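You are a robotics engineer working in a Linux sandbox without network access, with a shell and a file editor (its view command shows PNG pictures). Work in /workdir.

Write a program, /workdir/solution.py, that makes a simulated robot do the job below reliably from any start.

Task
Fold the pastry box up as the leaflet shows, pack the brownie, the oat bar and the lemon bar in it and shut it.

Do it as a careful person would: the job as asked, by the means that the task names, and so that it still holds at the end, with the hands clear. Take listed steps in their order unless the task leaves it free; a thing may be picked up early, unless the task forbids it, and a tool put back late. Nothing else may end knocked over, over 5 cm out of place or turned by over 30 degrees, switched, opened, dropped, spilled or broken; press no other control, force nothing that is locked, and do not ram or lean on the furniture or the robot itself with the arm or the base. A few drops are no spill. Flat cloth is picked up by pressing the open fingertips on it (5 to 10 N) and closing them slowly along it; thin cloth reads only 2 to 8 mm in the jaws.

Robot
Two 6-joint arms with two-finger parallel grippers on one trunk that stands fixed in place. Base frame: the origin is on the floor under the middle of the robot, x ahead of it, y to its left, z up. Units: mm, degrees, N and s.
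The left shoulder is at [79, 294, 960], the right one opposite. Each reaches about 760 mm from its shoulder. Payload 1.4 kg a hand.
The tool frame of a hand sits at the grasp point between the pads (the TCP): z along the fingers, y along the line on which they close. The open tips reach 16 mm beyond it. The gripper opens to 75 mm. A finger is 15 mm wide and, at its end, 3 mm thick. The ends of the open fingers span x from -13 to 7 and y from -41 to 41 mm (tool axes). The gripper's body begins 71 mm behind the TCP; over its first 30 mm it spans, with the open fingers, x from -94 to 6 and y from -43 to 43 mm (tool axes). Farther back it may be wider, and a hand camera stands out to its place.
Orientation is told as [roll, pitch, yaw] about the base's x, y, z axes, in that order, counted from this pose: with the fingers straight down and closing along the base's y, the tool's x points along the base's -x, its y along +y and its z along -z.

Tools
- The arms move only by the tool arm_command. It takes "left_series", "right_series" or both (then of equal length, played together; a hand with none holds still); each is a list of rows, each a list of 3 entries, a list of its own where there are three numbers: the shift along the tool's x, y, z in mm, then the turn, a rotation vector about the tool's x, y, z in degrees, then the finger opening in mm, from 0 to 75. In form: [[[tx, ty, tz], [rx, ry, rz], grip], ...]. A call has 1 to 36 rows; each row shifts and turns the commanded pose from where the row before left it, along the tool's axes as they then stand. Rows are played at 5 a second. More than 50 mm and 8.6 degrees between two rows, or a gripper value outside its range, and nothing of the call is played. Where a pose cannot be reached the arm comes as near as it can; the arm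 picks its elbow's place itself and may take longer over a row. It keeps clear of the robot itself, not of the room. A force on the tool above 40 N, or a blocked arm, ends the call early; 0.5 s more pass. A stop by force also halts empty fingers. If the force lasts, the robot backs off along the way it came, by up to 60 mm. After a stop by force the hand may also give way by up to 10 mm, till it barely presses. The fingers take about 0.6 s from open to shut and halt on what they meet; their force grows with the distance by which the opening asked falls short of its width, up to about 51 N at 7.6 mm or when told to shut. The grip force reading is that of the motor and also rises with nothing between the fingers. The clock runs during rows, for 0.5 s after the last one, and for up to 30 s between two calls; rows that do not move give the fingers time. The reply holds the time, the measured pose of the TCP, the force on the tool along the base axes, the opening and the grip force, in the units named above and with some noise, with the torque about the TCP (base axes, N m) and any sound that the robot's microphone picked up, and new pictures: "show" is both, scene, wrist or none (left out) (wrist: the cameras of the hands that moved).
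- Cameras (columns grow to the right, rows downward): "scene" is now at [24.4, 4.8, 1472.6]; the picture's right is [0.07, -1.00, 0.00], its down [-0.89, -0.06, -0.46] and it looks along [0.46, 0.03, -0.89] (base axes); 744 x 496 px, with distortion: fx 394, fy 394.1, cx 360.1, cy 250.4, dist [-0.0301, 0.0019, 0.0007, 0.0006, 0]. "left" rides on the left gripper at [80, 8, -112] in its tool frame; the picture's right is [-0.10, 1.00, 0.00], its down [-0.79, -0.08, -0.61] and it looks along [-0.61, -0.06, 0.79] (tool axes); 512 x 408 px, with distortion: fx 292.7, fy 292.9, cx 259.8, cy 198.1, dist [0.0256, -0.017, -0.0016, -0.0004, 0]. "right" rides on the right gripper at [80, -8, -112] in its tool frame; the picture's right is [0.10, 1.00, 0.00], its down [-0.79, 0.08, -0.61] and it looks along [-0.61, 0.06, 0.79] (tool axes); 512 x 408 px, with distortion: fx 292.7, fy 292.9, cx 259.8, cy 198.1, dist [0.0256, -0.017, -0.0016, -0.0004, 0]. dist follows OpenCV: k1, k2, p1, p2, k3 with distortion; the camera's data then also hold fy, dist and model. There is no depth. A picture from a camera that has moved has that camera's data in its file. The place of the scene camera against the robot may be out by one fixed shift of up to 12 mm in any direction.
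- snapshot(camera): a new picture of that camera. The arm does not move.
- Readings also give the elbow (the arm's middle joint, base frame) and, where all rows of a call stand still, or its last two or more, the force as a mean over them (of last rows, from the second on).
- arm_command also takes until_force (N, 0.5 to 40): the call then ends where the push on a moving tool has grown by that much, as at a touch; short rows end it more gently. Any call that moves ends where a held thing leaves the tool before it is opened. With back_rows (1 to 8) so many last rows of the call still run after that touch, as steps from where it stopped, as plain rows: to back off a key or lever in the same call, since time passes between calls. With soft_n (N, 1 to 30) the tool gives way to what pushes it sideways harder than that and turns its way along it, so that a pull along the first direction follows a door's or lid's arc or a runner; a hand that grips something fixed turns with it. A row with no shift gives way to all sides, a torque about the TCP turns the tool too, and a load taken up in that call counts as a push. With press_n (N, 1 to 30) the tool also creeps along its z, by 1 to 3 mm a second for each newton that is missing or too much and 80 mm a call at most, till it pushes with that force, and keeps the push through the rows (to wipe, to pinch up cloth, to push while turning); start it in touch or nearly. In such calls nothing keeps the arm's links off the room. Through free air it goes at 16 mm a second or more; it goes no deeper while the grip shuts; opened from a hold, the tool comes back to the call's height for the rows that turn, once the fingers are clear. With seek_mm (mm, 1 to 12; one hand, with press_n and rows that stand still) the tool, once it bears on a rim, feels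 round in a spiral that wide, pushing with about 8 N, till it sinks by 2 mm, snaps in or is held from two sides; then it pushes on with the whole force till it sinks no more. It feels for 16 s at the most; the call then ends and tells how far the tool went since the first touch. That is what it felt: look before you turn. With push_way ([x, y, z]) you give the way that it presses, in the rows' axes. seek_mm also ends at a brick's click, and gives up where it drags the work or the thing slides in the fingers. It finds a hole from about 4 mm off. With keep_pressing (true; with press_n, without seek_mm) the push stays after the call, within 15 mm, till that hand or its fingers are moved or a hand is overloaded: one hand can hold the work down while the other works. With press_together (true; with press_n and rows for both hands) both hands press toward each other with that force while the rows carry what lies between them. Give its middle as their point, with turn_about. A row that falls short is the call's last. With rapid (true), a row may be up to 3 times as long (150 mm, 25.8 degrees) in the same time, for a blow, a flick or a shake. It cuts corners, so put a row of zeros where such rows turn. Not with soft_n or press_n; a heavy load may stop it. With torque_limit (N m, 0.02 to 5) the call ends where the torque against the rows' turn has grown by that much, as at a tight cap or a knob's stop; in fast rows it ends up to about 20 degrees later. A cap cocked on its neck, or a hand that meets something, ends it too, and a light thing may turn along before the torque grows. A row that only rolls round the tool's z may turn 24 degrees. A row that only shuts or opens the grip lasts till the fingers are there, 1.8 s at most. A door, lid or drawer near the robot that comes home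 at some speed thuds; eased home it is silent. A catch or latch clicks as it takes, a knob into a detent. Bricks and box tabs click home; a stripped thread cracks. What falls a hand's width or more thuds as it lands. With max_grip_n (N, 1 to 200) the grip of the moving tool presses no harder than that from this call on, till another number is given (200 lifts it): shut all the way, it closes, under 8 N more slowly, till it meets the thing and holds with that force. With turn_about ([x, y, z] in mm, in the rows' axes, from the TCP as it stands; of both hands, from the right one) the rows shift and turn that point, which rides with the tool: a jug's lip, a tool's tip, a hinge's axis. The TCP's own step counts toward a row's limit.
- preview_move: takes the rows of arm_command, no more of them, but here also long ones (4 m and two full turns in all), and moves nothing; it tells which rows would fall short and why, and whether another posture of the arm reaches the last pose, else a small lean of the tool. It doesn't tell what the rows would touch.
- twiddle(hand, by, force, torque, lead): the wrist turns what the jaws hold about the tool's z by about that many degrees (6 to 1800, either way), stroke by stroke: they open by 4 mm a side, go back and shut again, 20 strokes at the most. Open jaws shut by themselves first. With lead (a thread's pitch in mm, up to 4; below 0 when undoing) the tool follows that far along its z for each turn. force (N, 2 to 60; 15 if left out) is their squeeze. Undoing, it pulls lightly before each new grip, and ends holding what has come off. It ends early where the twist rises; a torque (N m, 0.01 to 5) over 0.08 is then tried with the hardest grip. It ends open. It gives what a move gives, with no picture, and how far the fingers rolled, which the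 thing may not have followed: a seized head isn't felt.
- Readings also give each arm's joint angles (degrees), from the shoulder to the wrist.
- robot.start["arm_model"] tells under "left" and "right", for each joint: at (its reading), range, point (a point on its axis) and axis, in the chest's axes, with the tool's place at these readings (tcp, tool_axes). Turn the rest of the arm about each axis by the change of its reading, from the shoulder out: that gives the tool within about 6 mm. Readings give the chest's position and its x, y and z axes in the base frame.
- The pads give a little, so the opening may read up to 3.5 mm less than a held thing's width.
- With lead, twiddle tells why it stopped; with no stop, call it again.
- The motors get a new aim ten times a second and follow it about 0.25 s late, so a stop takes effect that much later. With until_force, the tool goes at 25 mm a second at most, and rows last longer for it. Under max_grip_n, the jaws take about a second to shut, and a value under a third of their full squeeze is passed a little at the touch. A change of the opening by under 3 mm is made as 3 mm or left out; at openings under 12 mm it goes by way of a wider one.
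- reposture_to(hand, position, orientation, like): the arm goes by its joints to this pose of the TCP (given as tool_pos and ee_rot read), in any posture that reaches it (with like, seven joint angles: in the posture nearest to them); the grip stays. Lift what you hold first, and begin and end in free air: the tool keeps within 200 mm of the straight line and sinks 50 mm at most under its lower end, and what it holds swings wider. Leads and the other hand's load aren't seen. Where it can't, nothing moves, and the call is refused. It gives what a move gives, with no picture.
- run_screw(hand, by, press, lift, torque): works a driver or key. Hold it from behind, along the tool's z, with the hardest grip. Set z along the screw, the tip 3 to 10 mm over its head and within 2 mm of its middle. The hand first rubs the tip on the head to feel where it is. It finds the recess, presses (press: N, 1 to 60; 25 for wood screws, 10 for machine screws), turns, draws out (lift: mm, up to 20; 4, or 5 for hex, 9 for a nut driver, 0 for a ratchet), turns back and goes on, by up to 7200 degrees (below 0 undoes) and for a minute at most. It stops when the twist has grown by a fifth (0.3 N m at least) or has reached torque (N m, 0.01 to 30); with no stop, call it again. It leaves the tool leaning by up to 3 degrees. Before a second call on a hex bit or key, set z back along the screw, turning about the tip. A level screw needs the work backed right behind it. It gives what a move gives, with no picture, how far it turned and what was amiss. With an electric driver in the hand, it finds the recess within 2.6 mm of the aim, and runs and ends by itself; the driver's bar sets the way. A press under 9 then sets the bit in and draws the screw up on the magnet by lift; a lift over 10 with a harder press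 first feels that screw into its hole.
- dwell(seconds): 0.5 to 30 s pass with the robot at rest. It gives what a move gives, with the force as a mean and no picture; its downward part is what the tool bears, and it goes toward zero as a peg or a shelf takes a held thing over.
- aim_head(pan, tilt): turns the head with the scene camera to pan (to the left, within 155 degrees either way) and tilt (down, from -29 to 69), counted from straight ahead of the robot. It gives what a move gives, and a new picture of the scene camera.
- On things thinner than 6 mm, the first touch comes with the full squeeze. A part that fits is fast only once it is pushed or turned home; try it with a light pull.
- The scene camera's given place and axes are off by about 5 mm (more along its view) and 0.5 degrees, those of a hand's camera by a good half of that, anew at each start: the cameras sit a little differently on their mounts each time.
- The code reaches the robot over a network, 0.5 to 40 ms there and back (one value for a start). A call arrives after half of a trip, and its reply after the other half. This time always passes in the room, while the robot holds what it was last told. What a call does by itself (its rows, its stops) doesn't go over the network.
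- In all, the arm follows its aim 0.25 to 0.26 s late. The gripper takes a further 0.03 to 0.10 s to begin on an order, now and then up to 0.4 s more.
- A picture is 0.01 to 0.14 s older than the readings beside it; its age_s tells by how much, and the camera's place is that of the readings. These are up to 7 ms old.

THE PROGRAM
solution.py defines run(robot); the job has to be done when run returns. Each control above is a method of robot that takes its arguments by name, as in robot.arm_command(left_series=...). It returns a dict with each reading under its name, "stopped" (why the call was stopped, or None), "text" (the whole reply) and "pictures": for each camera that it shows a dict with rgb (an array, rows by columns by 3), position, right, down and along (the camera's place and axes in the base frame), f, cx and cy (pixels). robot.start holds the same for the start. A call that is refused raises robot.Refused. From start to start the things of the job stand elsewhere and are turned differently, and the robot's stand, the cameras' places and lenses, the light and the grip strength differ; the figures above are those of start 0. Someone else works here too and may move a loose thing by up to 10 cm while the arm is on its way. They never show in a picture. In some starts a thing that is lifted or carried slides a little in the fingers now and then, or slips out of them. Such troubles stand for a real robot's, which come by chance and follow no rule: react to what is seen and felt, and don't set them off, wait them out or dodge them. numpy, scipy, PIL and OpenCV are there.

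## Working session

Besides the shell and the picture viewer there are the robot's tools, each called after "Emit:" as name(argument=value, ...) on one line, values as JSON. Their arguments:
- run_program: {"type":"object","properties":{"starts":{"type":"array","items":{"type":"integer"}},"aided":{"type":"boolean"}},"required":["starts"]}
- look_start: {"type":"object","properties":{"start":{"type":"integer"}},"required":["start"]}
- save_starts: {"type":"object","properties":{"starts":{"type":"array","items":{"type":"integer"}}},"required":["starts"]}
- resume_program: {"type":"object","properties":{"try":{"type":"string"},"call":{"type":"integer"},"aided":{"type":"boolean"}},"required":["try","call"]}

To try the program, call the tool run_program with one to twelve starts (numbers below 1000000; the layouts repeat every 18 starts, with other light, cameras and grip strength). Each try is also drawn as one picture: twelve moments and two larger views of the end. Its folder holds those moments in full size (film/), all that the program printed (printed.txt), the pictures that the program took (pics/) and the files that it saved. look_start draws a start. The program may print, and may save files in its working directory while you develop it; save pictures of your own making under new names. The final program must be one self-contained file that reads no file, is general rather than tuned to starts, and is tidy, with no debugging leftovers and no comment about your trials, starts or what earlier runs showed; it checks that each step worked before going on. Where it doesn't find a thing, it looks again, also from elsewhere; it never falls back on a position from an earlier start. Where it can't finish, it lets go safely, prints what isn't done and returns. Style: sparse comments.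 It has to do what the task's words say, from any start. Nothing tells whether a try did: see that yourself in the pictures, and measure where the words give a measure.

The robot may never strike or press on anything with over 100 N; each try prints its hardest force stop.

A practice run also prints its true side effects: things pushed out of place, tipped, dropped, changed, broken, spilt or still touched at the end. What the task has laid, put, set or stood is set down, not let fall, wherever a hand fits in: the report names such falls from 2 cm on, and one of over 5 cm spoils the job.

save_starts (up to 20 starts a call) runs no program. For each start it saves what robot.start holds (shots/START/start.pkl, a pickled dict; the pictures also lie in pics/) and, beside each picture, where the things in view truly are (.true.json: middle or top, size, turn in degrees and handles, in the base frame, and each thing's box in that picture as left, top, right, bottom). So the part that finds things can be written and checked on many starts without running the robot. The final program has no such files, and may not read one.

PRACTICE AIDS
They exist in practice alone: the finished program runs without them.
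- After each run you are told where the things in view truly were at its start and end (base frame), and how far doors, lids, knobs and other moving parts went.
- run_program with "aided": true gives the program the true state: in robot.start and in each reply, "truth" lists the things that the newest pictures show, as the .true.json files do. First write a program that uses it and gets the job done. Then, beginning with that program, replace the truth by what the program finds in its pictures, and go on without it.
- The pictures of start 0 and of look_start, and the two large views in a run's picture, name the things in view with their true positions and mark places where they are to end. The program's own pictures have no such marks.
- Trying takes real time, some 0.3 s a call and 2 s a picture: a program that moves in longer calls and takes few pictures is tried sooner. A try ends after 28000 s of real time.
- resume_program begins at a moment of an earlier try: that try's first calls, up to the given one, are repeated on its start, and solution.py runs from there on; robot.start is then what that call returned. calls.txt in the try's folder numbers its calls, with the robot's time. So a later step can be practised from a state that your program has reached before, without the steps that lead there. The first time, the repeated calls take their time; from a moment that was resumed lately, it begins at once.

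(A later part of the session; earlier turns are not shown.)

```bash
cd /workdir && cat src/k_lid.py src/l_run.py dev.py pr.sh ed.py
```

```text
# ---------------------------------------------------------------- the lid

PUSHERS = combinations((0, 40, -40), (1, -1), (0, 12, -12, 24, -24, 36, -36, 48, -48))


def pusher(option, shape, lean, r, off=0):
    """Shut fingers against the lid's outside, r from its hinge, coming from behind."""
    along, flip, skew = option
    return jaws(origin(unfold(shape)['lid'] @ move(along, r, -CARD / 2 - off)), -lean, 0, flip, skew)


def lid_angle(angles):
    return angles.get('back', 0) + angles.get('lid', 0)


class Raise(Step):
    """Tips the tray so that a finger gets under the lid, and stands the back wall and the lid up."""
    name = 'back wall'
    # Tilt, then the back wall and the lid as the finger would have them, and its lean.
    KEYS = np.array([(45, -22, -14, 66), (45, -8, -4, 66), (20, 22, 6, 66), (0, 52, 13, 63), (0, 90, 24, 55), (0, 28, 5, 60)])

    def __init__(self, angles):
        self.after, self.r = {**angles, 'back': 34, 'lid': 7}, 152 if angles.get('flap', 0) > 25 else 200
        self.tipped = {**angles, 'tilt': 45, 'back': angles.get('back', 0) - 9, 'lid': angles.get('lid', 0) - 5}
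        tilt, back, lid, lean = self.KEYS[[0, 0, 2, 3, 4, 5]].T
        poses = back_off(pusher(PUSHERS.T[..., None], {'tilt': tilt, 'back': back, 'lid': lid}, lean, self.r), (30, 0, 0, 0, 0, 12))
        shape = {**angles, 'tilt': tilt, 'back': np.r_[[self.tipped['back']] * 2, back[2:5], 34],
                 'lid': np.r_[[self.tipped['lid']] * 2, lid[2:5], 7]}
        self.helper = WallGrip(shape)
        self.sketch(PUSHERS, abs(PUSHERS[:, 0]) / 20 + abs(PUSHERS[:, 2]) / 6, poses, [0] * 6, shape, LID_PANELS)

    def do(self, job, side, *option):
        other = OTHER[side]
        grip = inv(job.box) @ job.hands[other].aim

        def pose(tilt, back, lid, lean):
            return job.box @ pusher(option, {'tilt': tilt, 'back': back, 'lid': lid}, lean, self.r)

        job.stand_aside(side, card=apply(job.box, self.swept))
        job.go(other, job.box @ tipped(np.linspace(0, 45, 18)) @ grip)
        job.angles = self.tipped
        job.approach(side, pose(*self.KEYS[0]), 0, check=False)
        keys = through(self.KEYS[:5], (5, 12, 10, 14))
        job.play({side: pose(*keys), other: job.box @ tipped(keys[0]) @ grip})
        job.angles = self.after
        job.wait(8)
        job.go(side, pose(*through(self.KEYS[[4, 3, 5]], 8)))
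        job.withdraw(side, 12)
        return {'back': 12, 'lid': 3}


class Wing(Step):
    """Takes a wing of the raised lid by its faces, from the lid's end, and turns it in."""

    def __init__(self, angles, name):
        self.name, self.before, self.start = name, dict(angles), angles.get(name, 0)
        self.after = {**angles, name: 84}
        self.helper = WallGrip({**angles, 'tilt': vec(0, 24)})
        options = combinations((0, 12, 24), (0, 12, -12, 24), (150, 140))
        tilt, skew, top = options.T[..., None]
        turned = self.start + (top - self.start) * (0, 0, 0.5, 1)
        self.sketch(options, tilt / 6 + abs(skew) / 4 + (150 - top), back_off(self.pose(tilt, skew, turned), (55, 0, 0, 0)), (60, 60, 3, 3),
                    {**angles, name: turned, 'tilt': tilt, 'flap': angles.get('flap', 0) - vec(0, 0, 0, 35)}, [name, 'lid', 'flap'])

    def pose(self, tilt, skew, angle):
        s = outward(self.name)
        return unfold({**self.before, 'tilt': tilt, self.name: angle})[self.name] @ by_faces(144 * s, 32, 90 + 90 * s, s, skew)

    def do(self, job, side, tilt, skew, top):
        other = OTHER[side]
        angles = np.linspace(self.start, top, int((top - self.start) / 5) + 2)
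        path = job.box @ self.pose(tilt, skew, angles)
        tipping = job.box @ tipped(np.linspace(0, tilt, 10)) @ inv(job.box) @ job.hands[other].aim
        job.go(other, tipping)
        job.angles['tilt'] = tilt
        job.approach(side, path[0], 60, 55, check=False)
        clamp(job, side, path[0], self.name)
        job.go(side, path)
        job.wait(8)
        job.note('turned', job.opening(side))
        job.angles[self.name] = max(kept(top) - 3, self.start)
        job.go(side, path[angles > kept(top) - 6][::-1])
        job.set_grip(side, 30)
        job.withdraw(side, 55)
        job.go(other, tipping[::-1])
        del job.angles['tilt']
        return {self.name: 6, 'back': 4}


class Flap(Step):
    """Takes the flap by its faces and bends it over, letting the lid down as far as the arm needs."""
    name, TOP = 'flap', 152

    def __init__(self, angles):
        self.before, self.start = dict(angles), angles.get('flap', 0)
        self.helper, self.after = WallGrip(self.before), {**angles, 'flap': 88, 'back': 4, 'lid': 3}
        options = combinations((0, 30, -30), (1, -1), (0, 12, -12, 24, -24), (0, 0.3, 0.6))
        along, flip, skew, share = options.T[..., None]
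        turned = vec(self.start, self.start, max(self.start, 60), self.TOP, 88)
        shape = self.folds(turned, share)
        self.sketch(options, abs(along) / 20 + abs(skew) / 4 + 4 * share, back_off(self.pose(along, flip, skew, shape), (60, 0, 0, 0, 50)),
                    (60, 60, 3, 3, 30), shape, ['flap'])

    def folds(self, angle, share):
        left = 1 - (1 - share) * np.minimum((angle - self.start) / 60, 1)
        return {**self.before, 'flap': angle, 'back': left * self.before['back'], 'lid': left * self.before['lid']}

    def pose(self, along, flip, skew, shape):
        return unfold(shape)['flap'] @ by_faces(along, 15, -90, flip, skew)

    def do(self, job, side, along, flip, skew, share):
        angles = np.linspace(self.start, self.TOP, 40)
        path = job.box @ self.pose(along, flip, skew, self.folds(angles, share))
        job.approach(side, path[0], 60, 60)
        clamp(job, side, path[0], 'flap')
        job.go(side, path, force=-Z * np.maximum(angles[:, None] - 70, 0) / 20)
        job.wait(8)
        job.note('turned', job.opening(side))
        job.go(side, path[angles > 85][::-1])
        job.angles = {**self.after, 'back': 5 + share * self.before['back']}
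        job.set_grip(side, 30)
        job.withdraw(side, 50)
        return {'back': 8, 'flap': 6}


class Tucker:
    """A helper that holds the front wall down with a fingertip, and then pushes the flap in behind it."""
    opening, touch = 0, ('flap', 'front', 'top', 'inner')
    options = combinations((0, 30, -30), (1, -1), (0, 15, -15, 30, -30))
    cost = abs(options[:, 0]) / 15 + abs(options[:, 2]) / 6

    def __init__(self, shape):
        self.shape, self.option = shape, None

    @staticmethod
    def on_wall(option):
        along, flip, skew = option
        return FRONT @ jaws(vec(along, 92.5, 57), -32, 0, flip, skew)

    @staticmethod
    def on_flap(option, lid, flap):
        along, flip, skew = option
        P = origin(unfold({'back': 90, 'lid': lid, 'flap': flap})['flap'] @ move(-along, 28, -CARD))
        return FRONT @ jaws(apply(FRONT, P), -45, 0, flip, skew)

    def poses(self, side, boxes):
        option = self.options.T[..., None]
        return boxes[:, None, None] @ join(back_off(self.on_wall(option), (25, 0, 0)), back_off(self.on_flap(option, vec(65, 78, 78), vec(89, 105, 105)), (0, 0, 50)))

    def take(self, job, side, option):
        self.option = self.options[option]
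        T = job.box @ self.on_wall(self.option)
        job.approach(side, T, 0, 25)
        job.go(side, T, force=ramp(-6 * Z, 4, 1))


class Close(Step):
    """Pushes the lid over from behind while the helper tucks the flap in, and presses it down."""
    name, bearing = 'lid', vec(0, -30, 0)

    def __init__(self, angles):
        back, lid = angles['back'], angles['lid']
        self.after = {**angles, 'back': 90, 'lid': 90, 'flap': 90}
        # The back wall, the lid, and the finger's lean, distance from the hinge and distance off the lid.
        self.keys = np.array([(back, lid, 66, 150, 18), (max(back, 60), max(lid, 15), 66, 150, 0), (90, max(lid, 30), 55, 140, 0),
                              (90, 55, 48, 130, 0), (90, 65, 45, 130, 0), (90, 78, 45, 130, 0), (90, 90, 35, 130, 0)])
        keys = self.keys[[0, 0, 2, 4, 5, 6]].T
        shape = {**angles, 'back': keys[0], 'lid': keys[1]}
        self.helper = Tucker(shape)
        self.sketch(PUSHERS, abs(PUSHERS[:, 0]) / 15 + abs(PUSHERS[:, 2]) / 6, back_off(self.pose(PUSHERS.T[..., None], *keys), (38, 0, 0, 0, 0, 0)),
                    [0] * 6, shape, LID_PANELS)

    def pose(self, option, back, lid, lean, r, off=0):
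        return pusher(option, {'back': back, 'lid': lid}, lean, r, off)

    def do(self, job, side, *option):
        other, tucker = OTHER[side], self.helper

        def pose(*keys):
            return job.box @ self.pose(option, *keys)

        def tucking(lid, flap):
            return job.box @ tucker.on_flap(tucker.option, lid, flap)

        job.approach(side, pose(*self.keys[0]), 0, 38, check=False)
        job.go(side, pose(*through(self.keys[:4], 10)))
        wall, flap = tucker.on_wall(tucker.option), job.angles['flap']
        job.go(other, join(job.box @ move(0, vec(0, 0, -15), vec(0, 3, 8)) @ wall, tucking(55, flap - 29), tucking(55, flap - 29)))
        lid, flap = through([(55, flap - 29), (64, flap - 19), (65, flap), (70, 105), (78, 105)], (6, 5, 7, 8))
        job.play({side: pose(90, lid, np.interp(lid, (55, 64), (48, 45)), 130), other: tucking(lid, flap)})
        job.go(other, back_off(tucking(78, 105), (4, 8)))
        job.withdraw(other, 45)
        for keys in np.array_split(through(self.keys[5:], 14), 3, axis=1):
            job.go(side, pose(*keys))
            lag = (origin(job.pose(side)) - origin(job.hands[side].aim))[2]
            job.note('closing', keys[1, -1], lag)
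            if lag > 6:
                break
        else:
            job.go(side, pose(*self.keys[-1]), force=ramp(-10 * Z, 4))
            job.wait(3)
            job.angles = self.after
        job.go(side, up(np.arange(0, 60, 4)) @ job.hands[side].true(read_pose(job.reading, side)))
        job.withdraw(side, 20)
        return {'lid': 8, 'back': 4}


def remaining(angles, shift=0):
    """The leaflet's steps that are still to be done; shift changes the order among like ones."""
    steps = []

    def due(name, least):
        return angles.get(name, 0) < least

    def add(kind, *name):
        nonlocal angles
        if kind in (Wing, Flap, Close) and lid_angle(angles) < 30:
            add(Raise)
        steps.append(kind(angles, *name))
        angles = steps[-1].after

    def rolled(names):
        return names[shift % len(names):] + names[:shift % len(names)]

    if not locked(angles):
        for name in rolled(SIDES):
            if due(name, 25):
                add(Pinch, name)
            if due(name, 72):
                add(Fold, name)
        if due('inner', 25) and due('front', 20):
            add(Pinch, 'inner')
        for name in rolled(EARS):
            if due(name, 65):
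                add(Ear, name)
        if due('front', 20):
            add(Lift)
        add(Lock)
    for name in rolled(WINGS):
        if due(name, 70):
            add(Wing, name)
    if due('flap', 70):
        add(Flap)
    if due('lid', 84) or due('back', 80):
        add(Close)
    return steps
# ---------------------------------------------------------------- the job

class Job(Planner):
    def advance(self):
        """Does the next thing; tells whether there was any."""
        steps = remaining(self.angles)
        if not steps:
            return False
        if self.missing():
            self.seek_cakes()
        step = next((s for s in (remaining(self.angles, shift)[0] for shift in range(4)) if self.can(s)), None)
        if step is None:
            self.place_for(steps)
        elif isinstance(step, Close) and self.cakes:
            self.pack(self.nearest_first()[0])
        else:
            self.perform(step)
        return True

    def unload(self):
        """Puts a cake that is still in the hand back, or else down where it is."""
        side, name, grip = self.load
        self.wait(1)
        if self.holds_cake():
            with contextlib.suppress(Failed):
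                return self.set_down(self.cakes[name])
        if self.holds_cake():
            height = origin(self.pose(side) @ inv(grip))[2] - TABLE
            with contextlib.suppress(Failed):
                self.go(side, up(-np.linspace(0, height, 20)) @ self.pose(side), until_force=8)
        self.load = None
        del self.cakes[name]

    def let_go(self):
        """Sets down what the hands hold and draws them out, the working hand before its helper."""
        if self.load:
            self.unload()
        for side, home in reversed(list(self.busy.items())):
            with contextlib.suppress(Failed):
                self.go(side, self.pose(side) if home is None else line(self.hands[side].aim, home, 6, 3))
            with contextlib.suppress(Failed):
                self.set_grip(side, self.opening(side) + 16)
                self.withdraw(side, 50)
        self.busy = {}
        self.angles = {**self.angles, 'tilt': 0}

    def recover(self):
        self.let_go()
        fixed = WALLS if locked(self.angles) else ()
        self.observe({name: 12 for name in self.doubted if name not in fixed})
        self.doubted = ()

    def work(self):
        self.survey()
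        troubles, upset = 0, False
        for _ in range(90):
            try:
                if upset:
                    self.recover()
                upset = False
                if not self.advance():
                    return
            except Failed as trouble:
                self.note('TROUBLE', trouble)
                troubles, upset = troubles + 1, True
                if troubles > 12:
                    raise
        raise Failed('it takes too many attempts')


def run(robot):
    job = Job(robot)
    try:
        job.work()
    except (Failed, robot.Refused) as trouble:
        with contextlib.suppress(robot.Refused):
            job.let_go()
        undone = [step.name for step in remaining(job.angles)] + [name for name in CAKES if name not in job.packed]
        print(f'Gave up, as {trouble}. Not folded or packed:', ', '.join(undone))
# development wrapper: call counter, truth, checkpoints
import sys,pickle,os,time
sys.path.insert(0,'/workdir')
import core
from core import *
np.set_printoptions(precision=1,suppress=True,linewidth=200)
class Counted:
    def __init__(s,robot,n=0): s.r=robot; s.n=n; s.start=robot.start; s.Refused=robot.Refused; s.truth={}; s.fresh=[]; s.job=None; s.log=open('log.pkl','wb'); s.take(robot.start)
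    def take(s,r):
        for t in r.get('truth') or []: s.truth[t['name'].replace('pastry box ','')]=t
        if r.get('truth'): s.fresh=[t['name'].replace('pastry box ','') for t in r['truth']]
    def __getattr__(s,k):
        f=getattr(s.r,k)
        def g(**a):
            s.n+=1
            try: r=f(**a)
            except s.Refused as e: print('  [%d] REFUSED'%s.n,k,e); s.n-=1; raise
            s.take(r)
            J=s.job; pickle.dump((s.n,k,a,{x:v for x,v in r.items() if x not in ('pictures','text','truth')},J and {x:h.command for x,h in J.hands.items()}),s.log); s.log.flush()
            for k2 in r:
                if not k2.startswith(('left','right','chest','head pan','time','text','pictures','truth','stop','taken')) or (k2=='stopped' and r[k2]): print('  [%d]'%s.n,k2,str(r[k2]).replace('the commanded pose is now the measured one','').replace('stopped in ','')[:110])
            for l in r['text'].split('\n'):
                if l.split(':')[0] not in r and 'joints allow' not in l and l.strip(): print('  [%d] TEXT'%s.n,l[:200])
            return r
        return g
def fmt(w):
    if isinstance(w,np.ndarray) and w.shape==(4,4): return '(%.1f %.1f %.0f y%.1f)'%(*origin(w)-(0,0,740),yaw_of(w))
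    if isinstance(w,dict): return '{'+' '.join(f'{k}={fmt(v)}' for k,v in w.items())+'}'
    return '%.1f'%w if isinstance(w,(float,np.floating)) else str(w)
SHORT={'front':'front wall','top':'wall top','inner':'inner wall','back':'back wall','lid':'lid','flap':'lid flap'}
for a,b in (('near','left'),('far','right')): SHORT.update({a+' side':b+' side',a+' front ear':b+' front ear',a+' back ear':b+' back ear',a+' wing':b+' lid wing'})
def tangles(r,fresh=False): return {k:r.truth[v]['now'] for k,v in SHORT.items() if v in r.truth and 'now' in r.truth[v] and (not fresh or v in r.fresh)}
def tbox(r):
    t=r.truth.get('pastry box'); return None if t is None else on_table(*t['centre'][:2],t['yaw'])
def pack_view(v):
    d={k:x for k,x in v.__dict__.items() if k not in ('rgb','colour','red','warm','tint')}; d['png']=cv2.imencode('.png',v.rgb)[1]; return d
def unpack_view(d):
    v=View(dict(rgb=cv2.imdecode(d['png'],1),right=X,down=Y,along=Z,position=(0,0,0),f=1,cx=0,cy=0)); v.__dict__.update(d); return v
def note(s,*w):
    r=s.robot
    if w[0]=='observe':
        _,box,ang,agree,expected,views=w; tb=tbox(r); ta=tangles(r)
        pickle.dump(dict(views=[pack_view(v) for v in views],before=s.box,angles=dict(s.angles),box=box,found=ang,tbox=tb,tangles=ta,fresh=tangles(r,True)),open('obs_%04d.pkl'%r.n,'wb'))
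        w=('observe',box,'%d/%d'%(agree,expected),*['%s %.0f>%.0f (%.0f)'%(k,s.angles.get(k,0),v,ta.get(k,np.nan)) for k,v in ang.items()])
        if tb is not None: w+=('err',np.r_[origin(box)[:2]-origin(tb)[:2],wrap(yaw_of(box)-yaw_of(tb))])
    if w[0]=='close':
        pickle.dump(dict(view=pack_view(w[-1]),name=w[1],near=s.cakes[w[1]],found=w[2],truth=r.truth.get(w[1])),open('close_%04d.pkl'%r.n,'wb')); w=w[:-1]
    if w[0]=='still': pickle.dump(dict(view=pack_view(w[-1]),name=w[1],near=s.cakes[w[1]]),open('still_%04d.pkl'%r.n,'wb')); w=w[:-1]
    if w[0] in ('close','cake') and w[1] in r.truth: t=r.truth[w[1]]; w+=('true',np.array(t['centre'][:2]),t['yaw'])
    if w[0]=='sure' and w[1]<1.5 and w[3]>0.8*w[4]: return
    if w[0]=='calibrated': w=w[:-1]
    print('[%d]'%r.n,*map(fmt,w),flush=True)
core.Surveyor.note=note
def save(name,J):
    r,rd=J.robot,J.reading; J.robot=None; J.reading={k:v for k,v in rd.items() if k!='pictures'}
    pickle.dump((r.n,J.__dict__,r.truth),open(name+'.pkl','wb')); J.robot,J.reading=r,rd; print('CHECKPOINT',name,'call',r.n)
def load(path,robot,cls=None):
    n,d,truth=pickle.load(open(f'/workdir/runs/{path}.pkl','rb')); cls=cls or getattr(core,'Job',Surveyor); J=cls.__new__(cls); J.__dict__.update(d); J.robot=Counted(robot,n); J.robot.truth={**truth,**J.robot.truth}; J.robot.job=J; return J
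def quiet(J): J.robot.aim_head(pan=150,tilt=-25)
def begin(robot,cls=None):
    J=(cls or getattr(core,'Job',Planner))(Counted(robot)); J.robot.job=J; return J
def calls(path):
    f=open('/workdir/runs/'+path+'/log.pkl','rb'); out=[]
    while True:
        try: out.append(pickle.load(f))
        except EOFError: return out
_settle=Rig.settle
def settle(s,side):
    c=s.hands[side].command; d,a=apart(c,read_pose(s.reading,side))
    if d>6 or a>2:
        q=joints_for(side,c); S=arm_spheres(side,q,s.opening(side)); g=CHEST.distance(S[:-3])-RADII[:-3]
        print('  [%d] HELD'%s.robot.n,side,'%.1f %.1f'%(d,a),'q',q,'dq',np.delete(s.reading[side+'_joint angles'],2)-q,'tip',apply(c,TIP),'chest',g.argmin(),g.min().round(),'F',s.reading[side+'_ft_force'])
    _settle(s,side)
Rig.settle=settle
_adv=core.Job.advance
def advance(s):
    if hasattr(s.robot,'truth'):
        r,rd=s.robot,s.reading; s.robot=None; s.reading={k:v for k,v in rd.items() if k!='pictures'}; d=dict(s.__dict__); d['last_view']=pack_view(s.last_view)
        d['hands']={k:copy.copy(h) for k,h in s.hands.items()}
        for h in d['hands'].values(): h.tips=[]
        pickle.dump((r.n,d,r.truth),open('ck%04d.pkl'%r.n,'wb')); s.robot,s.reading=r,rd
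        ta=tangles(r); bad={k:'%.0f/%.0f'%(s.angles.get(k,0),v) for k,v in ta.items() if abs(s.angles.get(k,0)-v)>9}
        if bad: print('  off:',bad)
    return _adv(s)
core.Job.advance=advance
def resume(path,robot):
    J=load(path,robot)
    if isinstance(J.last_view,dict): J.last_view=unpack_view(J.last_view)
    return J
def go(robot,path=None,stop=4):
    J=resume(path,robot) if path else begin(robot)
    if path: J.survey=lambda:None
    count=[0]
    def note2(*w):
        note(J,*w)
        if w[0]=='TROUBLE':
            count[0]+=1
            if count[0]>=stop: raise SystemError('enough')
    core.Surveyor.note=lambda s,*w:note2(*w)
    if path:
        del J.survey; core.Surveyor.survey=lambda s:None
    try: J.work(); print('ALL DONE')
    except (Failed,SystemError) as e: print('GAVE UP',e)
    print('final',{k:round(v) for k,v in tangles(J.robot).items()}); quiet(J)

CHEAT=[True]
_obs=core.Surveyor.observe
def observe(s,loose=None,views=()):
    _obs(s,loose,views)
    if CHEAT[0] and hasattr(s.robot,'truth'):
        for k,v in tangles(s.robot,True).items():
            if k in (loose or {}) and abs(s.angles.get(k,0)-v)>6: print('  CHEAT',k); s.angles={**s.angles,k:v}
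core.Surveyor.observe=observe
def spy(J,*names):
    J.robot.snapshot(camera='scene'); t=tangles(J.robot); return ' '.join('%s=%.0f'%(k,t.get(k,np.nan)) for k in names)
def trace(J,side,*names):
    """prints the truth after every move"""
    play=Rig.play
    def p(s,*a,**k):
        try: play(s,*a,**k)
        finally:
            T=inv(s.box)@s.pose(side); print('   [%d]'%s.robot.n,spy(s,*names),'tip',apply(T,TIP),'o %.1f g %.1f'%(s.opening(side),s.squeeze(side)),np.round(s.reading[side+'_ft_force']))
    Rig.play=p
def one(robot,path):
    J=resume(path,robot); return J
#!/bin/bash
# pr.sh run [from] [to]: compact log
awk -v a=${2:-0} -v b=${3:-99999} '{ if (match($0,/\[[0-9]+\]/)) n=substr($0,RSTART+1,RLENGTH-2)+0; if (n>=a && n<=b) print }' runs/$1*/printed.txt | grep -v "cake \|clamped 2\.\|turned 2\.\|left the tool" | sed -E 's/observe \([^)]*\)/obs/; s/ +/ /g' | cut -c1-190
import glob
def path(f): return glob.glob('/workdir/src/'+f+'_*.py')[0]
def sub(f,a,b,n=1):
    f=path(f); s=open(f).read(); assert a in s,(f,a[:70]); open(f,'w').write(s.replace(a,b,n))
def between(f,a,b,new):
    f=path(f); s=open(f).read(); i=s.index(a); j=s.index(b,i) if b else len(s); open(f,'w').write(s[:i]+new+s[j:])
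```

```bash
cd /workdir && ls runs | tail -12 && cat solution.py && ./pr.sh 082 && ls runs/082*/ runs/082*/pics runs/082*/film
```

```text
074_start20
075_start15
076_start12
076_start15
076_start2
077_start15
077_start2
078_start15
079_start15
080_start15
081_start15
082_start15
import sys; sys.path.insert(0,'/workdir')
from dev import *
def run(robot):
    J=resume('081_start15/ck0436',robot)
    play=Rig.play
    def chunks(s,paths,grips=None,**k):
        n=max(len(join(p)) for p in paths.values())
        if len(paths)==2 and n>30:
            for i in range(0,n,6): s.play({x:p[i:i+6] for x,p in paths.items()})
        else: play(s,paths,grips,**k)
    Rig.play=chunks
    trace(J,'left','back','lid','flap','top','near back ear','far back ear')
    try: J.advance()
    except Failed as e: print(e)
    quiet(J)
 off: {'near back ear': '90/79'}
[436] Raise back wall left [ 0. -1. 0.] 25.0
 [437] back=-0 lid=0 flap=0 top=82 near back ear=79 far back ear=83 tip [ -9.6 301.6 188.6] o 0.0 g 40.7 [ 2. -1. -0.]
 [440] back=-0 lid=0 flap=0 top=82 near back ear=79 far back ear=83 tip [ -9.6 301.6 188.6] o 0.0 g 40.2 [ 1. -1. 0.]
 [442] back=-0 lid=0 flap=0 top=82 near back ear=79 far back ear=83 tip [ -9.6 301.6 188.7] o 0.0 g 40.7 [0. 0. 0.]
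[443] wall 8.7
 [444] back=-0 lid=0 flap=0 top=82 near back ear=79 far back ear=83 tip [ 32.1 389.3 188.2] o 0.0 g 40.6 [-0. 0. -1.]
 [446] back=-3 lid=0 flap=0 top=81 near back ear=79 far back ear=83 tip [ 32. 389.2 188.3] o 0.0 g 40.7 [-1. -1. -1.]
 [448] back=-3 lid=-1 flap=0 top=81 near back ear=79 far back ear=83 tip [ -0.8 315.4 200.9] o 0.0 g 41.3 [0. 1. 1.]
 [450] back=-3 lid=-1 flap=0 top=81 near back ear=79 far back ear=83 tip [ -0.3 287.7 187.9] o 0.0 g 40.9 [ 2. 2. -1.]
 [452] back=-3 lid=-1 flap=0 top=81 near back ear=79 far back ear=83 tip [ 0.1 251.8 277.5] o 0.0 g 40.4 [-1. 0. -2.]
 [454] back=-3 lid=4 flap=0 top=81 near back ear=79 far back ear=83 tip [ 0.8 261.6 267.2] o 0.0 g 40.2 [-1. 1. 1.]
 [456] back=-3 lid=12 flap=0 top=81 near back ear=79 far back ear=83 tip [ -0.4 261.4 250.3] o 0.0 g 40.5 [-0. 0. -0.]
 [458] back=-3 lid=34 flap=0 top=82 near back ear=79 far back ear=83 tip [ -0.5 239.6 235. ] o 0.0 g 40.6 [-0. 2. -1.]
 [460] back=-3 lid=59 flap=1 top=81 near back ear=79 far back ear=83 tip [ -1.2 191.7 235.2] o 0.0 g 40.9 [-0. 0. -2.]
 [462] back=0 lid=20 flap=1 top=81 near back ear=79 far back ear=83 tip [ -0.7 104.1 251. ] o 0.0 g 40.4 [-3. 0. -1.]
 [464] back=1 lid=20 flap=1 top=81 near back ear=79 far back ear=83 tip [ -0.4 17.7 237.9] o 0.0 g 40.6 [-4. 2. -1.]
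 [465] back=1 lid=20 flap=1 top=81 near back ear=79 far back ear=83 tip [ -0.4 17.7 237.9] o 0.0 g 40.6 [-4. 2. -1.]
 [468] back=1 lid=20 flap=1 top=81 near back ear=79 far back ear=83 tip [ -0.8 314.7 134.7] o 0.0 g 40.5 [-1. -2. 2.]
 [470] back=1 lid=20 flap=1 top=81 near back ear=79 far back ear=83 tip [ -0.6 325.1 140.2] o 0.0 g 40.8 [-2. -3. 1.]
 [473] back=1 lid=20 flap=1 top=79 near back ear=79 far back ear=83 tip [ -0.3 325.1 140.3] o 0.0 g 40.6 [-1. -1. 1.]
 [475] back=1 lid=20 flap=1 top=79 near back ear=79 far back ear=83 tip [ -0.3 325.1 140.3] o 0.0 g 40.9 [-2. -2. -0.]
[477] obs 562/646 back 34>9 (1) lid 7>11 (20) err [-5. -0.1 -0.2]
 CHEAT lid
runs/082_start15/:
calls.txt
ck0436.pkl
film
film.png
log.pkl
obs_0477.pkl
pics
printed.txt
solution.py

runs/082_start15/film:
00_902s.png
01_960s.png
02_965s.png
03_968s.png
04_975s.png
05_979s.png
06_984s.png
07_988s.png
08_989s.png
09_1003s.png
10_1006s.png
11_1010s.png

runs/082_start15/pics:
490_scene.json
490_scene.png
492_scene.json
492_scene.png
493_scene.json
493_scene.png
495_scene.json
495_scene.png
497_scene.json
497_scene.png
499_scene.json
499_scene.png
501_scene.json
501_scene.png
503_scene.json
503_scene.png
505_scene.json
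505_scene.png
507_scene.json
507_scene.png
509_scene.json
509_scene.png
511_scene.json
511_scene.png
513_scene.json
513_scene.png
515_scene.json
515_scene.png
517_scene.json
517_scene.png
519_scene.json
519_scene.png
520_scene.json
520_scene.png
523_scene.json
523_scene.png
525_scene.json
525_scene.png
526_left.json
526_left.png
528_scene.json
528_scene.png
530_scene.json
530_scene.png
531_scene.json
531_scene.png
532_scene.json
532_scene.png
```

```bash
cd /workdir && cat mont.py ov.py; for r in 067 068; do echo == $r; cat runs/${r}_start15/solution.py | head -70; cat runs/${r}_start15/printed.txt | cut -c1-220 | head -40; done
```

```text
import sys,cv2,numpy as np
# usage: mont.py out cols scale files...   (hand pictures are turned upright with prefix r:)
out,cols,sc=sys.argv[1],int(sys.argv[2]),float(sys.argv[3]); ims=[]
for f in sys.argv[4:]:
    r=f.startswith('r:'); f=f[2:] if r else f
    im=cv2.imread(f)
    if r: im=im[::-1,::-1].copy()
    im=cv2.resize(im,None,fx=sc,fy=sc,interpolation=cv2.INTER_CUBIC if sc>1 else cv2.INTER_AREA)
    cv2.putText(im,f.split('/')[-1][:-4],(4,14),0,0.45,(0,255,255),1); ims.append(im)
H=max(i.shape[0] for i in ims);W=max(i.shape[1] for i in ims);n=-(-len(ims)//cols)
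M=np.zeros((H*n,W*cols,3),np.uint8)
for k,i in enumerate(ims): M[k//cols*H:k//cols*H+i.shape[0],k%cols*W:k%cols*W+i.shape[1]]=i
cv2.imwrite(out,M)
# ov.py run n... : overlay of the fitted box (green: matched points, red: the model's outline) on the views
from dev import *
ims=[]
for n in sys.argv[2:]:
    o=pickle.load(open('runs/%s/obs_%04d.pkl'%(sys.argv[1],int(n)),'rb')); ang={**o['angles'],**o['found']}
    for d in o['views']:
        v=unpack_view(d); P=apply(o['box'],surface(ang)); uv=v.pixels(P)
        if v.read is None: lo=np.maximum(uv.min(0)-15,0).astype(int); hi=np.minimum(uv.max(0)+15,v.rgb.shape[1::-1]).astype(int)
        else: lo=np.zeros(2,int); hi=np.array(v.rgb.shape[1::-1])
        k=min(740/(hi-lo)[0],560/(hi-lo)[1]); im=cv2.resize(v.rgb[lo[1]:hi[1],lo[0]:hi[0],::-1],None,fx=k,fy=k,interpolation=cv2.INTER_CUBIC)
        px=lambda p:tuple(np.round((p-lo+0.5)*k-0.5).astype(int).tolist())
        for p in v.pixels(apply(o['box'],EDGES.placed(ang)[0]))[::2]: cv2.circle(im,px(p),1,(0,0,255),-1)
        for part in Match(v,inv(o['box'])@v.T,ang,4*v.slop).parts:
            for p in part[3]: cv2.circle(im,px(p),1,(0,255,0),-1)
        ims.append(np.pad(im,((0,560-im.shape[0]),(0,740-im.shape[1]),(0,0))))
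if len(ims)%2: ims.append(0*ims[0])
cv2.imwrite('v/a.png',np.vstack([np.hstack(ims[i:i+2]) for i in range(0,len(ims),2)]))
== 067
import sys; sys.path.insert(0,'/workdir')
from w import *
def run(robot):
    J=loadJ('airwings',robot); R,L='right','left'
    def rep(t):
        truth(J.rig,t); print('    ',[(k[0],J.opening(k),J.force(k),(J.rig.pose(k)-J.rig.aim[k])[:3,3]) for k in SIDE])
    W=wall_grip(); G=lambda b,l,a: folded(dict(back=b,lid=l),'lid')@flap_grip(a,-1,-30,-12)
    T=tilted(22)@G(22,9,-3)
    J.rig.play({L:J.rig.swing(L,J.box@T@frame((0,0,-70)),1020)},{L:50}); resync(J.rig,L); J.go(L,[T@frame((0,0,-d)) for d in (70,55,40,30,20,10,0,0)]); J.go(L,[T]*5,0); rep('grip')
    B0,B1=J.box,frame((400,-50,740),rot(Z,6))
    path=keys([(22,22,9,-3,0),(0,0,0,60,1)],[24])
    J.rig.play({R:[blend(B0,B1,u)@tilted(t)@W for t,b,l,a,u in path],L:[blend(B0,B1,u)@tilted(t)@G(b,l,a) for t,b,l,a,u in path]}); J.box=B1; rep('flat')
    ths=np.linspace(60,152,20); J.go(L,[G(0,0,a) for a in ths],force=[-Z*(1+max(a-90,0)/20) for a in ths]); J.rig.robot.dwell(seconds=8); rep('top')
    J.go(L,[G(0,0,a) for a in np.linspace(152,88,12)]); J.rig.set_grip(L,30); J.rise(L); rep('set'); saveJ('creased',J)
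    J.rig.play({L:J.rig.swing(L,tip_at((300,420,900),attitude(0)),850)},{L:0})
    J.go(R,[tilted(a)@W for a in np.linspace(0,45,14)]); rep('tilt')
    Q=lambda t,b,l,lean,off=0,r=150: tilted(t)@pusher(b,l,lean+t,r,off,-12)
    T=Q(45,0,0,68,22)
    J.rig.play({L:J.rig.swing(L,J.box@T@frame((0,0,-70)),900)}); resync(J.rig,L); J.go(L,[T@frame((0,0,-d)) for d in (70,55,40,30,20,10,0,0)]); rep('under')
    path=keys([(45,0,0,68,22),(45,0,0,68,5),(0,45,20,65,0),(0,62,32,58,0)],[4,16,8])
    go2(J,{R:[tilted(k[0])@W for k in path],L:[Q(*k) for k in path]}); rep('94')
    J.go(R,[W]*2,16); J.go(R,[wall_grip(along=-45*u,z=25+12*u,g=-45*u) for u in np.linspace(0,1,10)]); J.go(R,[wall_grip(along=-45,z=37,g=-45)]*4,0); rep('regrip'); saveJ('up',J)
    last=(0,62,32,58,0)
    for k in ((0,75,45,50,0),(0,84,58,40,0),(0,86,68,30,0)):
        J.go(L,[Q(*x) for x in keys([last,k],[10])]); rep(k); last=k
    saveJ('ajar',J)
    print([ (round(margin(R,J.box@wall_grip(along=-45,z=37,g=g),9)),apply(wall_grip(along=-45,z=37,g=g),(0,0,-100))) for g in (-45,45)])
[504] grip: (418 -62 776 y20 t21) Ls=89 Rs=89 RFe=90 LBe=84 RBe=83 FW=90 WT=89 IW=92 lid=10 Lw=84 Rw=84 flap=-4
     [('l', 2.0, array([-0.6,  0.6,  0.4]), array([ 0.3,  1.1, -0.6])), ('r', 8.7, array([0.3, 0.2, 1.9]), array([-0.5, -0.8,  1.2]))]
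[506] flat: (397 -55 742 y6 t0) Ls=89 Rs=89 RFe=90 LBe=84 RBe=83 FW=90 WT=89 IW=92 Lw=84 Rw=84 flap=58
     [('l', 2.0, array([-1.5,  1.7,  7.5]), array([ 2.5, -1.6,  2.9])), ('r', 8.7, array([ 1.1, -2.3,  3.2]), array([ 0.6, -4.2,  1.1]))]
  [507] the left forearm leant on something, up to 8 N 
  [508] the left forearm leant on something, up to 8 N 
[509] top: (396 -51 741 y6 t0) Ls=89 Rs=90 RFe=90 RBe=83 FW=90 WT=89 IW=92 Lw=84 Rw=84 flap=152
     [('l', 2.0, array([0.6, 3. , 4.8]), array([2.6, 2.8, 9.8])), ('r', 8.7, array([ 1.9, -0.2,  1.5]), array([-0. , -1.1,  1.1]))]
  [510] the left forearm leant on something, up to 8 N 
[513] set: (396 -49 741 y6 t0) Ls=89 Rs=90 RFe=90 LBe=84 RBe=83 FW=90 WT=89 IW=92 lid=2 Lw=84 flap=89
     [('l', 30.1, array([-2.4,  0.5, -0.7]), array([1.3, 0.2, 0.2])), ('r', 8.7, array([2. , 0.1, 4.4]), array([-0.3, -0.4,  1.2]))]
CHECKPOINT creased call 513
[516] tilt: (398 -79 809 y6 t45) Ls=89 Rs=90 RFe=90 LBe=84 RBe=83 FW=90 WT=89 IW=92 BW=4 lid=4 Lw=84 Rw=84 flap=89
     [('l', 0.0, array([-0.4,  0.2,  0.5]), array([-0.1, -0.1, -0.5])), ('r', 8.7, array([ 3.1, -0.3,  1.9]), array([-0.9, -1.2,  0.9]))]
[519] under: (398 -79 809 y6 t45) Ls=89 Rs=90 RFe=90 LBe=84 RBe=83 FW=90 WT=89 IW=92 BW=4 lid=4 Lw=84 Rw=84 flap=89
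     [('l', 0.0, array([-0.3,  0.9,  0.8]), array([ 0.1, -0. ,  0.9])), ('r', 8.7, array([-0. , -0.2,  2.9]), array([-1.1, -1.2,  0.7]))]
[521] 94: (395 -52 742 y6 t0) Ls=89 Rs=89 RFe=90 RBe=88 FW=90 WT=89 IW=92 BW=68 lid=24 Lw=84 Rw=84 flap=89
     [('l', 0.0, array([-3.,  1., -1.]), array([-0.1,  1.1,  1.3])), ('r', 8.7, array([-2.7, -1. ,  3.2]), array([-0.2, -1.6,  1.3]))]
[525] regrip: (360 -56 742 y6 t0) Ls=89 Rs=89 RFe=90 RBe=88 FW=90 WT=86 IW=94 lid=22 Lw=84 Rw=84 flap=89
     [('l', 0.0, array([ 0.3,  0.4, -0.5]), array([0.1, 1. , 1.6])), ('r', 8.8, array([ 0.5, -1.4,  0.2]), array([-1.2, -2.6, -2.2]))]
CHECKPOINT up call 525
[527] (0, 75, 45, 50, 0): (360 -56 742 y6 t0) Ls=89 Rs=89 RFe=90 RBe=90 FW=90 WT=86 IW=94 lid=24 Lw=84 Rw=84 flap=89
     [('l', 0.0, array([-2.2,  1.8, -0.4]), array([ 0.3, -0.2,  1.3])), ('r', 8.7, array([ 0.3, -0.6, -0.8]), array([-1.3, -2.6, -2.2]))]
[529] (0, 84, 58, 40, 0): (369 -67 741 y0 t0) Ls=89 Rs=89 RFe=90 RBe=90 FW=90 WT=86 IW=94 lid=40 Lw=84 Rw=84 flap=85
     [('l', 0.0, array([-1.4, 15.8, 14.5]), array([ 6.9,  2.1, 11.9])), ('r', 8.8, array([-0.9, -8.7,  4.7]), array([ -1.6, -10.6,  -3.2]))]
  [530] stopped stopped in row 11 (left hand): the force on the tool passed its limit at 43 N (the readings are from after the stop); the commanded pose is now the measured one
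  [530] stops so far 1, the hardest at 43 N
Traceback (most recent call last):
  File "solution.py", line 25, in run
    J.go(L,[Q(*x) for x in keys([last,k],[10])]); rep(k); last=k
    ~~~~^^^^^^^^^^^^^^^^^^^^^^^^^^^^^^^^^^^^^^^^
  File "/workdir/w.py", line 102, in go
    try: return s.rig.play({side:[s.world(side,T,f,point) for T,f in zip(poses,forces)]},None if grip is None else {side:grip},**o)
                ~~~~~~~~~~^^^^^^^^^^^^^^^^^^^^^^^^^^^^^^^^^^^^^^^^^^^^^^^^^^^^^^^^^^^^^^^^^^^^^^^^^^^^^^^^^^^^^^^^^^^^^^^^^^^^^^^^^
  File "/workdir/w.py", line 61, in play
    raise Failed(why)
== 068
import sys; sys.path.insert(0,'/workdir')
from w import *
def run(robot):
    J=loadJ('up',robot); R,L='right','left'
    def rep(t):
        truth(J.rig,t); print('    ',[(k[0],J.opening(k),J.force(k),(J.rig.pose(k)-J.rig.aim[k])[:3,3]) for k in SIDE])
    J.box=J.box@frame((-40,0,0))
    Q=lambda b,l,lean,off=0,r=150: pusher(b,l,lean,r,off,-12)
    J.go(L,[Q(*x) for x in keys([(68,22,58),(88,28,52)],[10])]); J.rig.robot.dwell(seconds=5); rep('hold'); J.go(L,[Q(*x) for x in keys([(88,28,52),(50,12,62)],[10])]); rep('back')
    J.rig.set_grip(R,30); J.rig.move(R,J.rig.aim[R]@frame((0,0,-70)),step=15); J.see('free')
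    c=CR['inner wall'].put(0,1); H=c.jaws(vec(0,-92.5,57),-32,0)
    J.fly(R,shifted(H,4*Z),0); J.go(R,[H]*5,force=[-6*Z*k/4 for k in range(5)]); rep('holder'); saveJ('holder',J)
    last=(50,12,62,0,150)
    for k in ((90,30,55,0,140),(90,55,48,0,130),(86,74,42,0,125),(82,84,38,0,120),(84,88,35,0,120),(88,90,35,0,120)):
        J.go(L,[Q(*x) for x in keys([last,k],[10])]); rep(k); last=k
    J.go(R,[H,shifted(H,3*Z)]); J.rise(R); J.park(R)
    J.go(L,[Q(90,90,35,0,120)]*5,force=[-10*Z*k/4 for k in range(5)]); J.rig.robot.dwell(seconds=3); rep('pressed'); saveJ('pressed',J)
    J.go(L,[Q(90,90,35,d,120) for d in range(0,80,4)]); rep('off'); J.rig.robot.dwell(seconds=10); rep('later')
[528] hold: (360 -56 742 y6 t0) Ls=89 Rs=89 RBe=90 FW=90 WT=86 IW=94 BW=90 lid=24 Lw=84 Rw=84 flap=89
     [('l', 0.0, array([-1.8,  2.5, -0.2]), array([-0.8,  0.2,  0.4])), ('r', 8.7, array([-0. , -1.4,  0.2]), array([-1.1, -2.7, -2.1]))]
[530] back: (360 -56 742 y6 t0) Ls=89 Rs=89 LBe=87 FW=90 WT=86 IW=94 BW=51 lid=11 Lw=84 Rw=84 flap=89
     [('l', 0.0, array([-1. ,  0.6,  1.6]), array([ 1.5, -0.3,  1.1])), ('r', 8.7, array([ 0.7, -0.3,  0.4]), array([-1.2, -2.5, -2.1]))]
[533] free: (360 -55 741 y6 t0) Ls=89 Rs=89 LBe=87 FW=90 WT=85 IW=94 BW=51 lid=11 Lw=84 Rw=84 flap=89
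   RESYNC right [-21.2 -12.4  18.7] [ 0.  -0.2  0.4]
[541] holder: (360 -56 741 y6 t0) Ls=89 Rs=89 LBe=85 RBe=85 FW=90 WT=85 IW=94 BW=35 lid=7 Lw=84 flap=89
     [('l', 0.0, array([ 1.2, -0.4,  1.2]), array([ 0.8, -0.7,  0.7])), ('r', 0.0, array([ 2.8, -3.5,  9.4]), array([-0.6,  5.2,  7.7]))]
CHECKPOINT holder call 541
[543] (90, 30, 55, 0, 140): (360 -56 741 y6 t0) Ls=89 Rs=89 LBe=84 RBe=84 FW=90 WT=85 IW=94 BW=34 lid=7 Lw=84 Rw=84
     [('l', 0.0, array([-1.5,  1.9,  0.4]), array([-2. , -0.3,  0.5])), ('r', 0.0, array([ 1.7, -1.9,  8.6]), array([-0.7,  5.2,  7.7]))]
[545] (90, 55, 48, 0, 130): (360 -56 741 y6 t0) Ls=89 Rs=89 RBe=84 FW=90 WT=85 IW=94 BW=34 lid=7 Lw=84 Rw=84 flap=91
     [('l', 0.0, array([-1.2,  1.4,  0.6]), array([0.3, 1.1, 0.3])), ('r', 0.0, array([ 1.8, -2.1,  9.1]), array([-0.7,  5.2,  7.7]))]
[547] (86, 74, 42, 0, 125): (360 -56 741 y6 t0) Ls=89 Rs=89 LBe=84 RBe=84 FW=90 WT=85 IW=94 BW=34 lid=7 Lw=84 Rw=84
     [('l', 0.0, array([-1.3,  1. ,  1.9]), array([0. , 0.4, 0.9])), ('r', 0.0, array([ 1.8, -1.6,  9.1]), array([-0.7,  5.3,  7.7]))]
[549] (82, 84, 38, 0, 120): (360 -56 741 y6 t0) Ls=89 Rs=89 LBe=84 RBe=84 FW=90 WT=85 IW=94 BW=34 lid=7 Lw=84 Rw=84
     [('l', 0.0, array([-0.4,  2. , -0.2]), array([ 0.7, -0.7,  0.1])), ('r', 0.0, array([ 2.2, -2.1,  8.3]), array([-0.7,  5.3,  7.7]))]
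[551] (84, 88, 35, 0, 120): (360 -56 741 y6 t0) Ls=89 Rs=89 LBe=84 RBe=84 FW=90 WT=85 IW=94 BW=34 lid=7 Lw=84 Rw=84
     [('l', 0.0, array([-0.5,  1.5,  0.1]), array([ 0.4, -0.2,  0.8])), ('r', 0.0, array([ 1.9, -2.5,  9.8]), array([-0.7,  5.3,  7.7]))]
[553] (88, 90, 35, 0, 120): (360 -56 741 y6 t0) Ls=89 Rs=89 LBe=84 RBe=84 FW=90 WT=85 IW=94 BW=34 lid=7 Lw=84 Rw=84
     [('l', 0.0, array([-2. ,  2.3,  0.5]), array([-0.9,  0.3,  0.2])), ('r', 0.0, array([ 1.4, -1.6,  9.8]), array([-0.7,  5.3,  7.7]))]
[559] pressed: (360 -56 741 y6 t0) Ls=89 Rs=89 LBe=84 RBe=84 FW=90 WT=85 IW=94 BW=34 lid=7 Lw=84 Rw=84
     [('l', 0.0, array([ 1.7, -2.7, -2.1]), array([-0.1,  0.4,  1.4])), ('r', 0.0, array([0.4, 0.7, 1.2]), array([-0.2,  1.1,  0.7]))]
CHECKPOINT pressed call 559
[561] off: (360 -56 741 y6 t0) Ls=89 Rs=89 LBe=84 RBe=84 FW=90 WT=85 IW=94 BW=34 lid=7 Lw=84 Rw=84
     [('l', 0.0, array([ 1.3, -0. , -0.8]), array([ 1. ,  0.9, -1.3])), ('r', 0.0, array([1.4, 0.5, 1.3]), array([-0.4,  1.1,  0.6]))]
[563] later: (360 -56 741 y6 t0) Ls=89 Rs=89 LBe=84 RBe=84 FW=90 WT=85 IW=94 BW=34 lid=7 Lw=84 Rw=84
     [('l', 0.0, array([ 1.3, -0. , -0.8]), array([ 1. ,  0.9, -1.3])), ('r', 0.0, array([1.4, 0.5, 1.3]), array([-0.4,  1.1,  0.6]))]
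```

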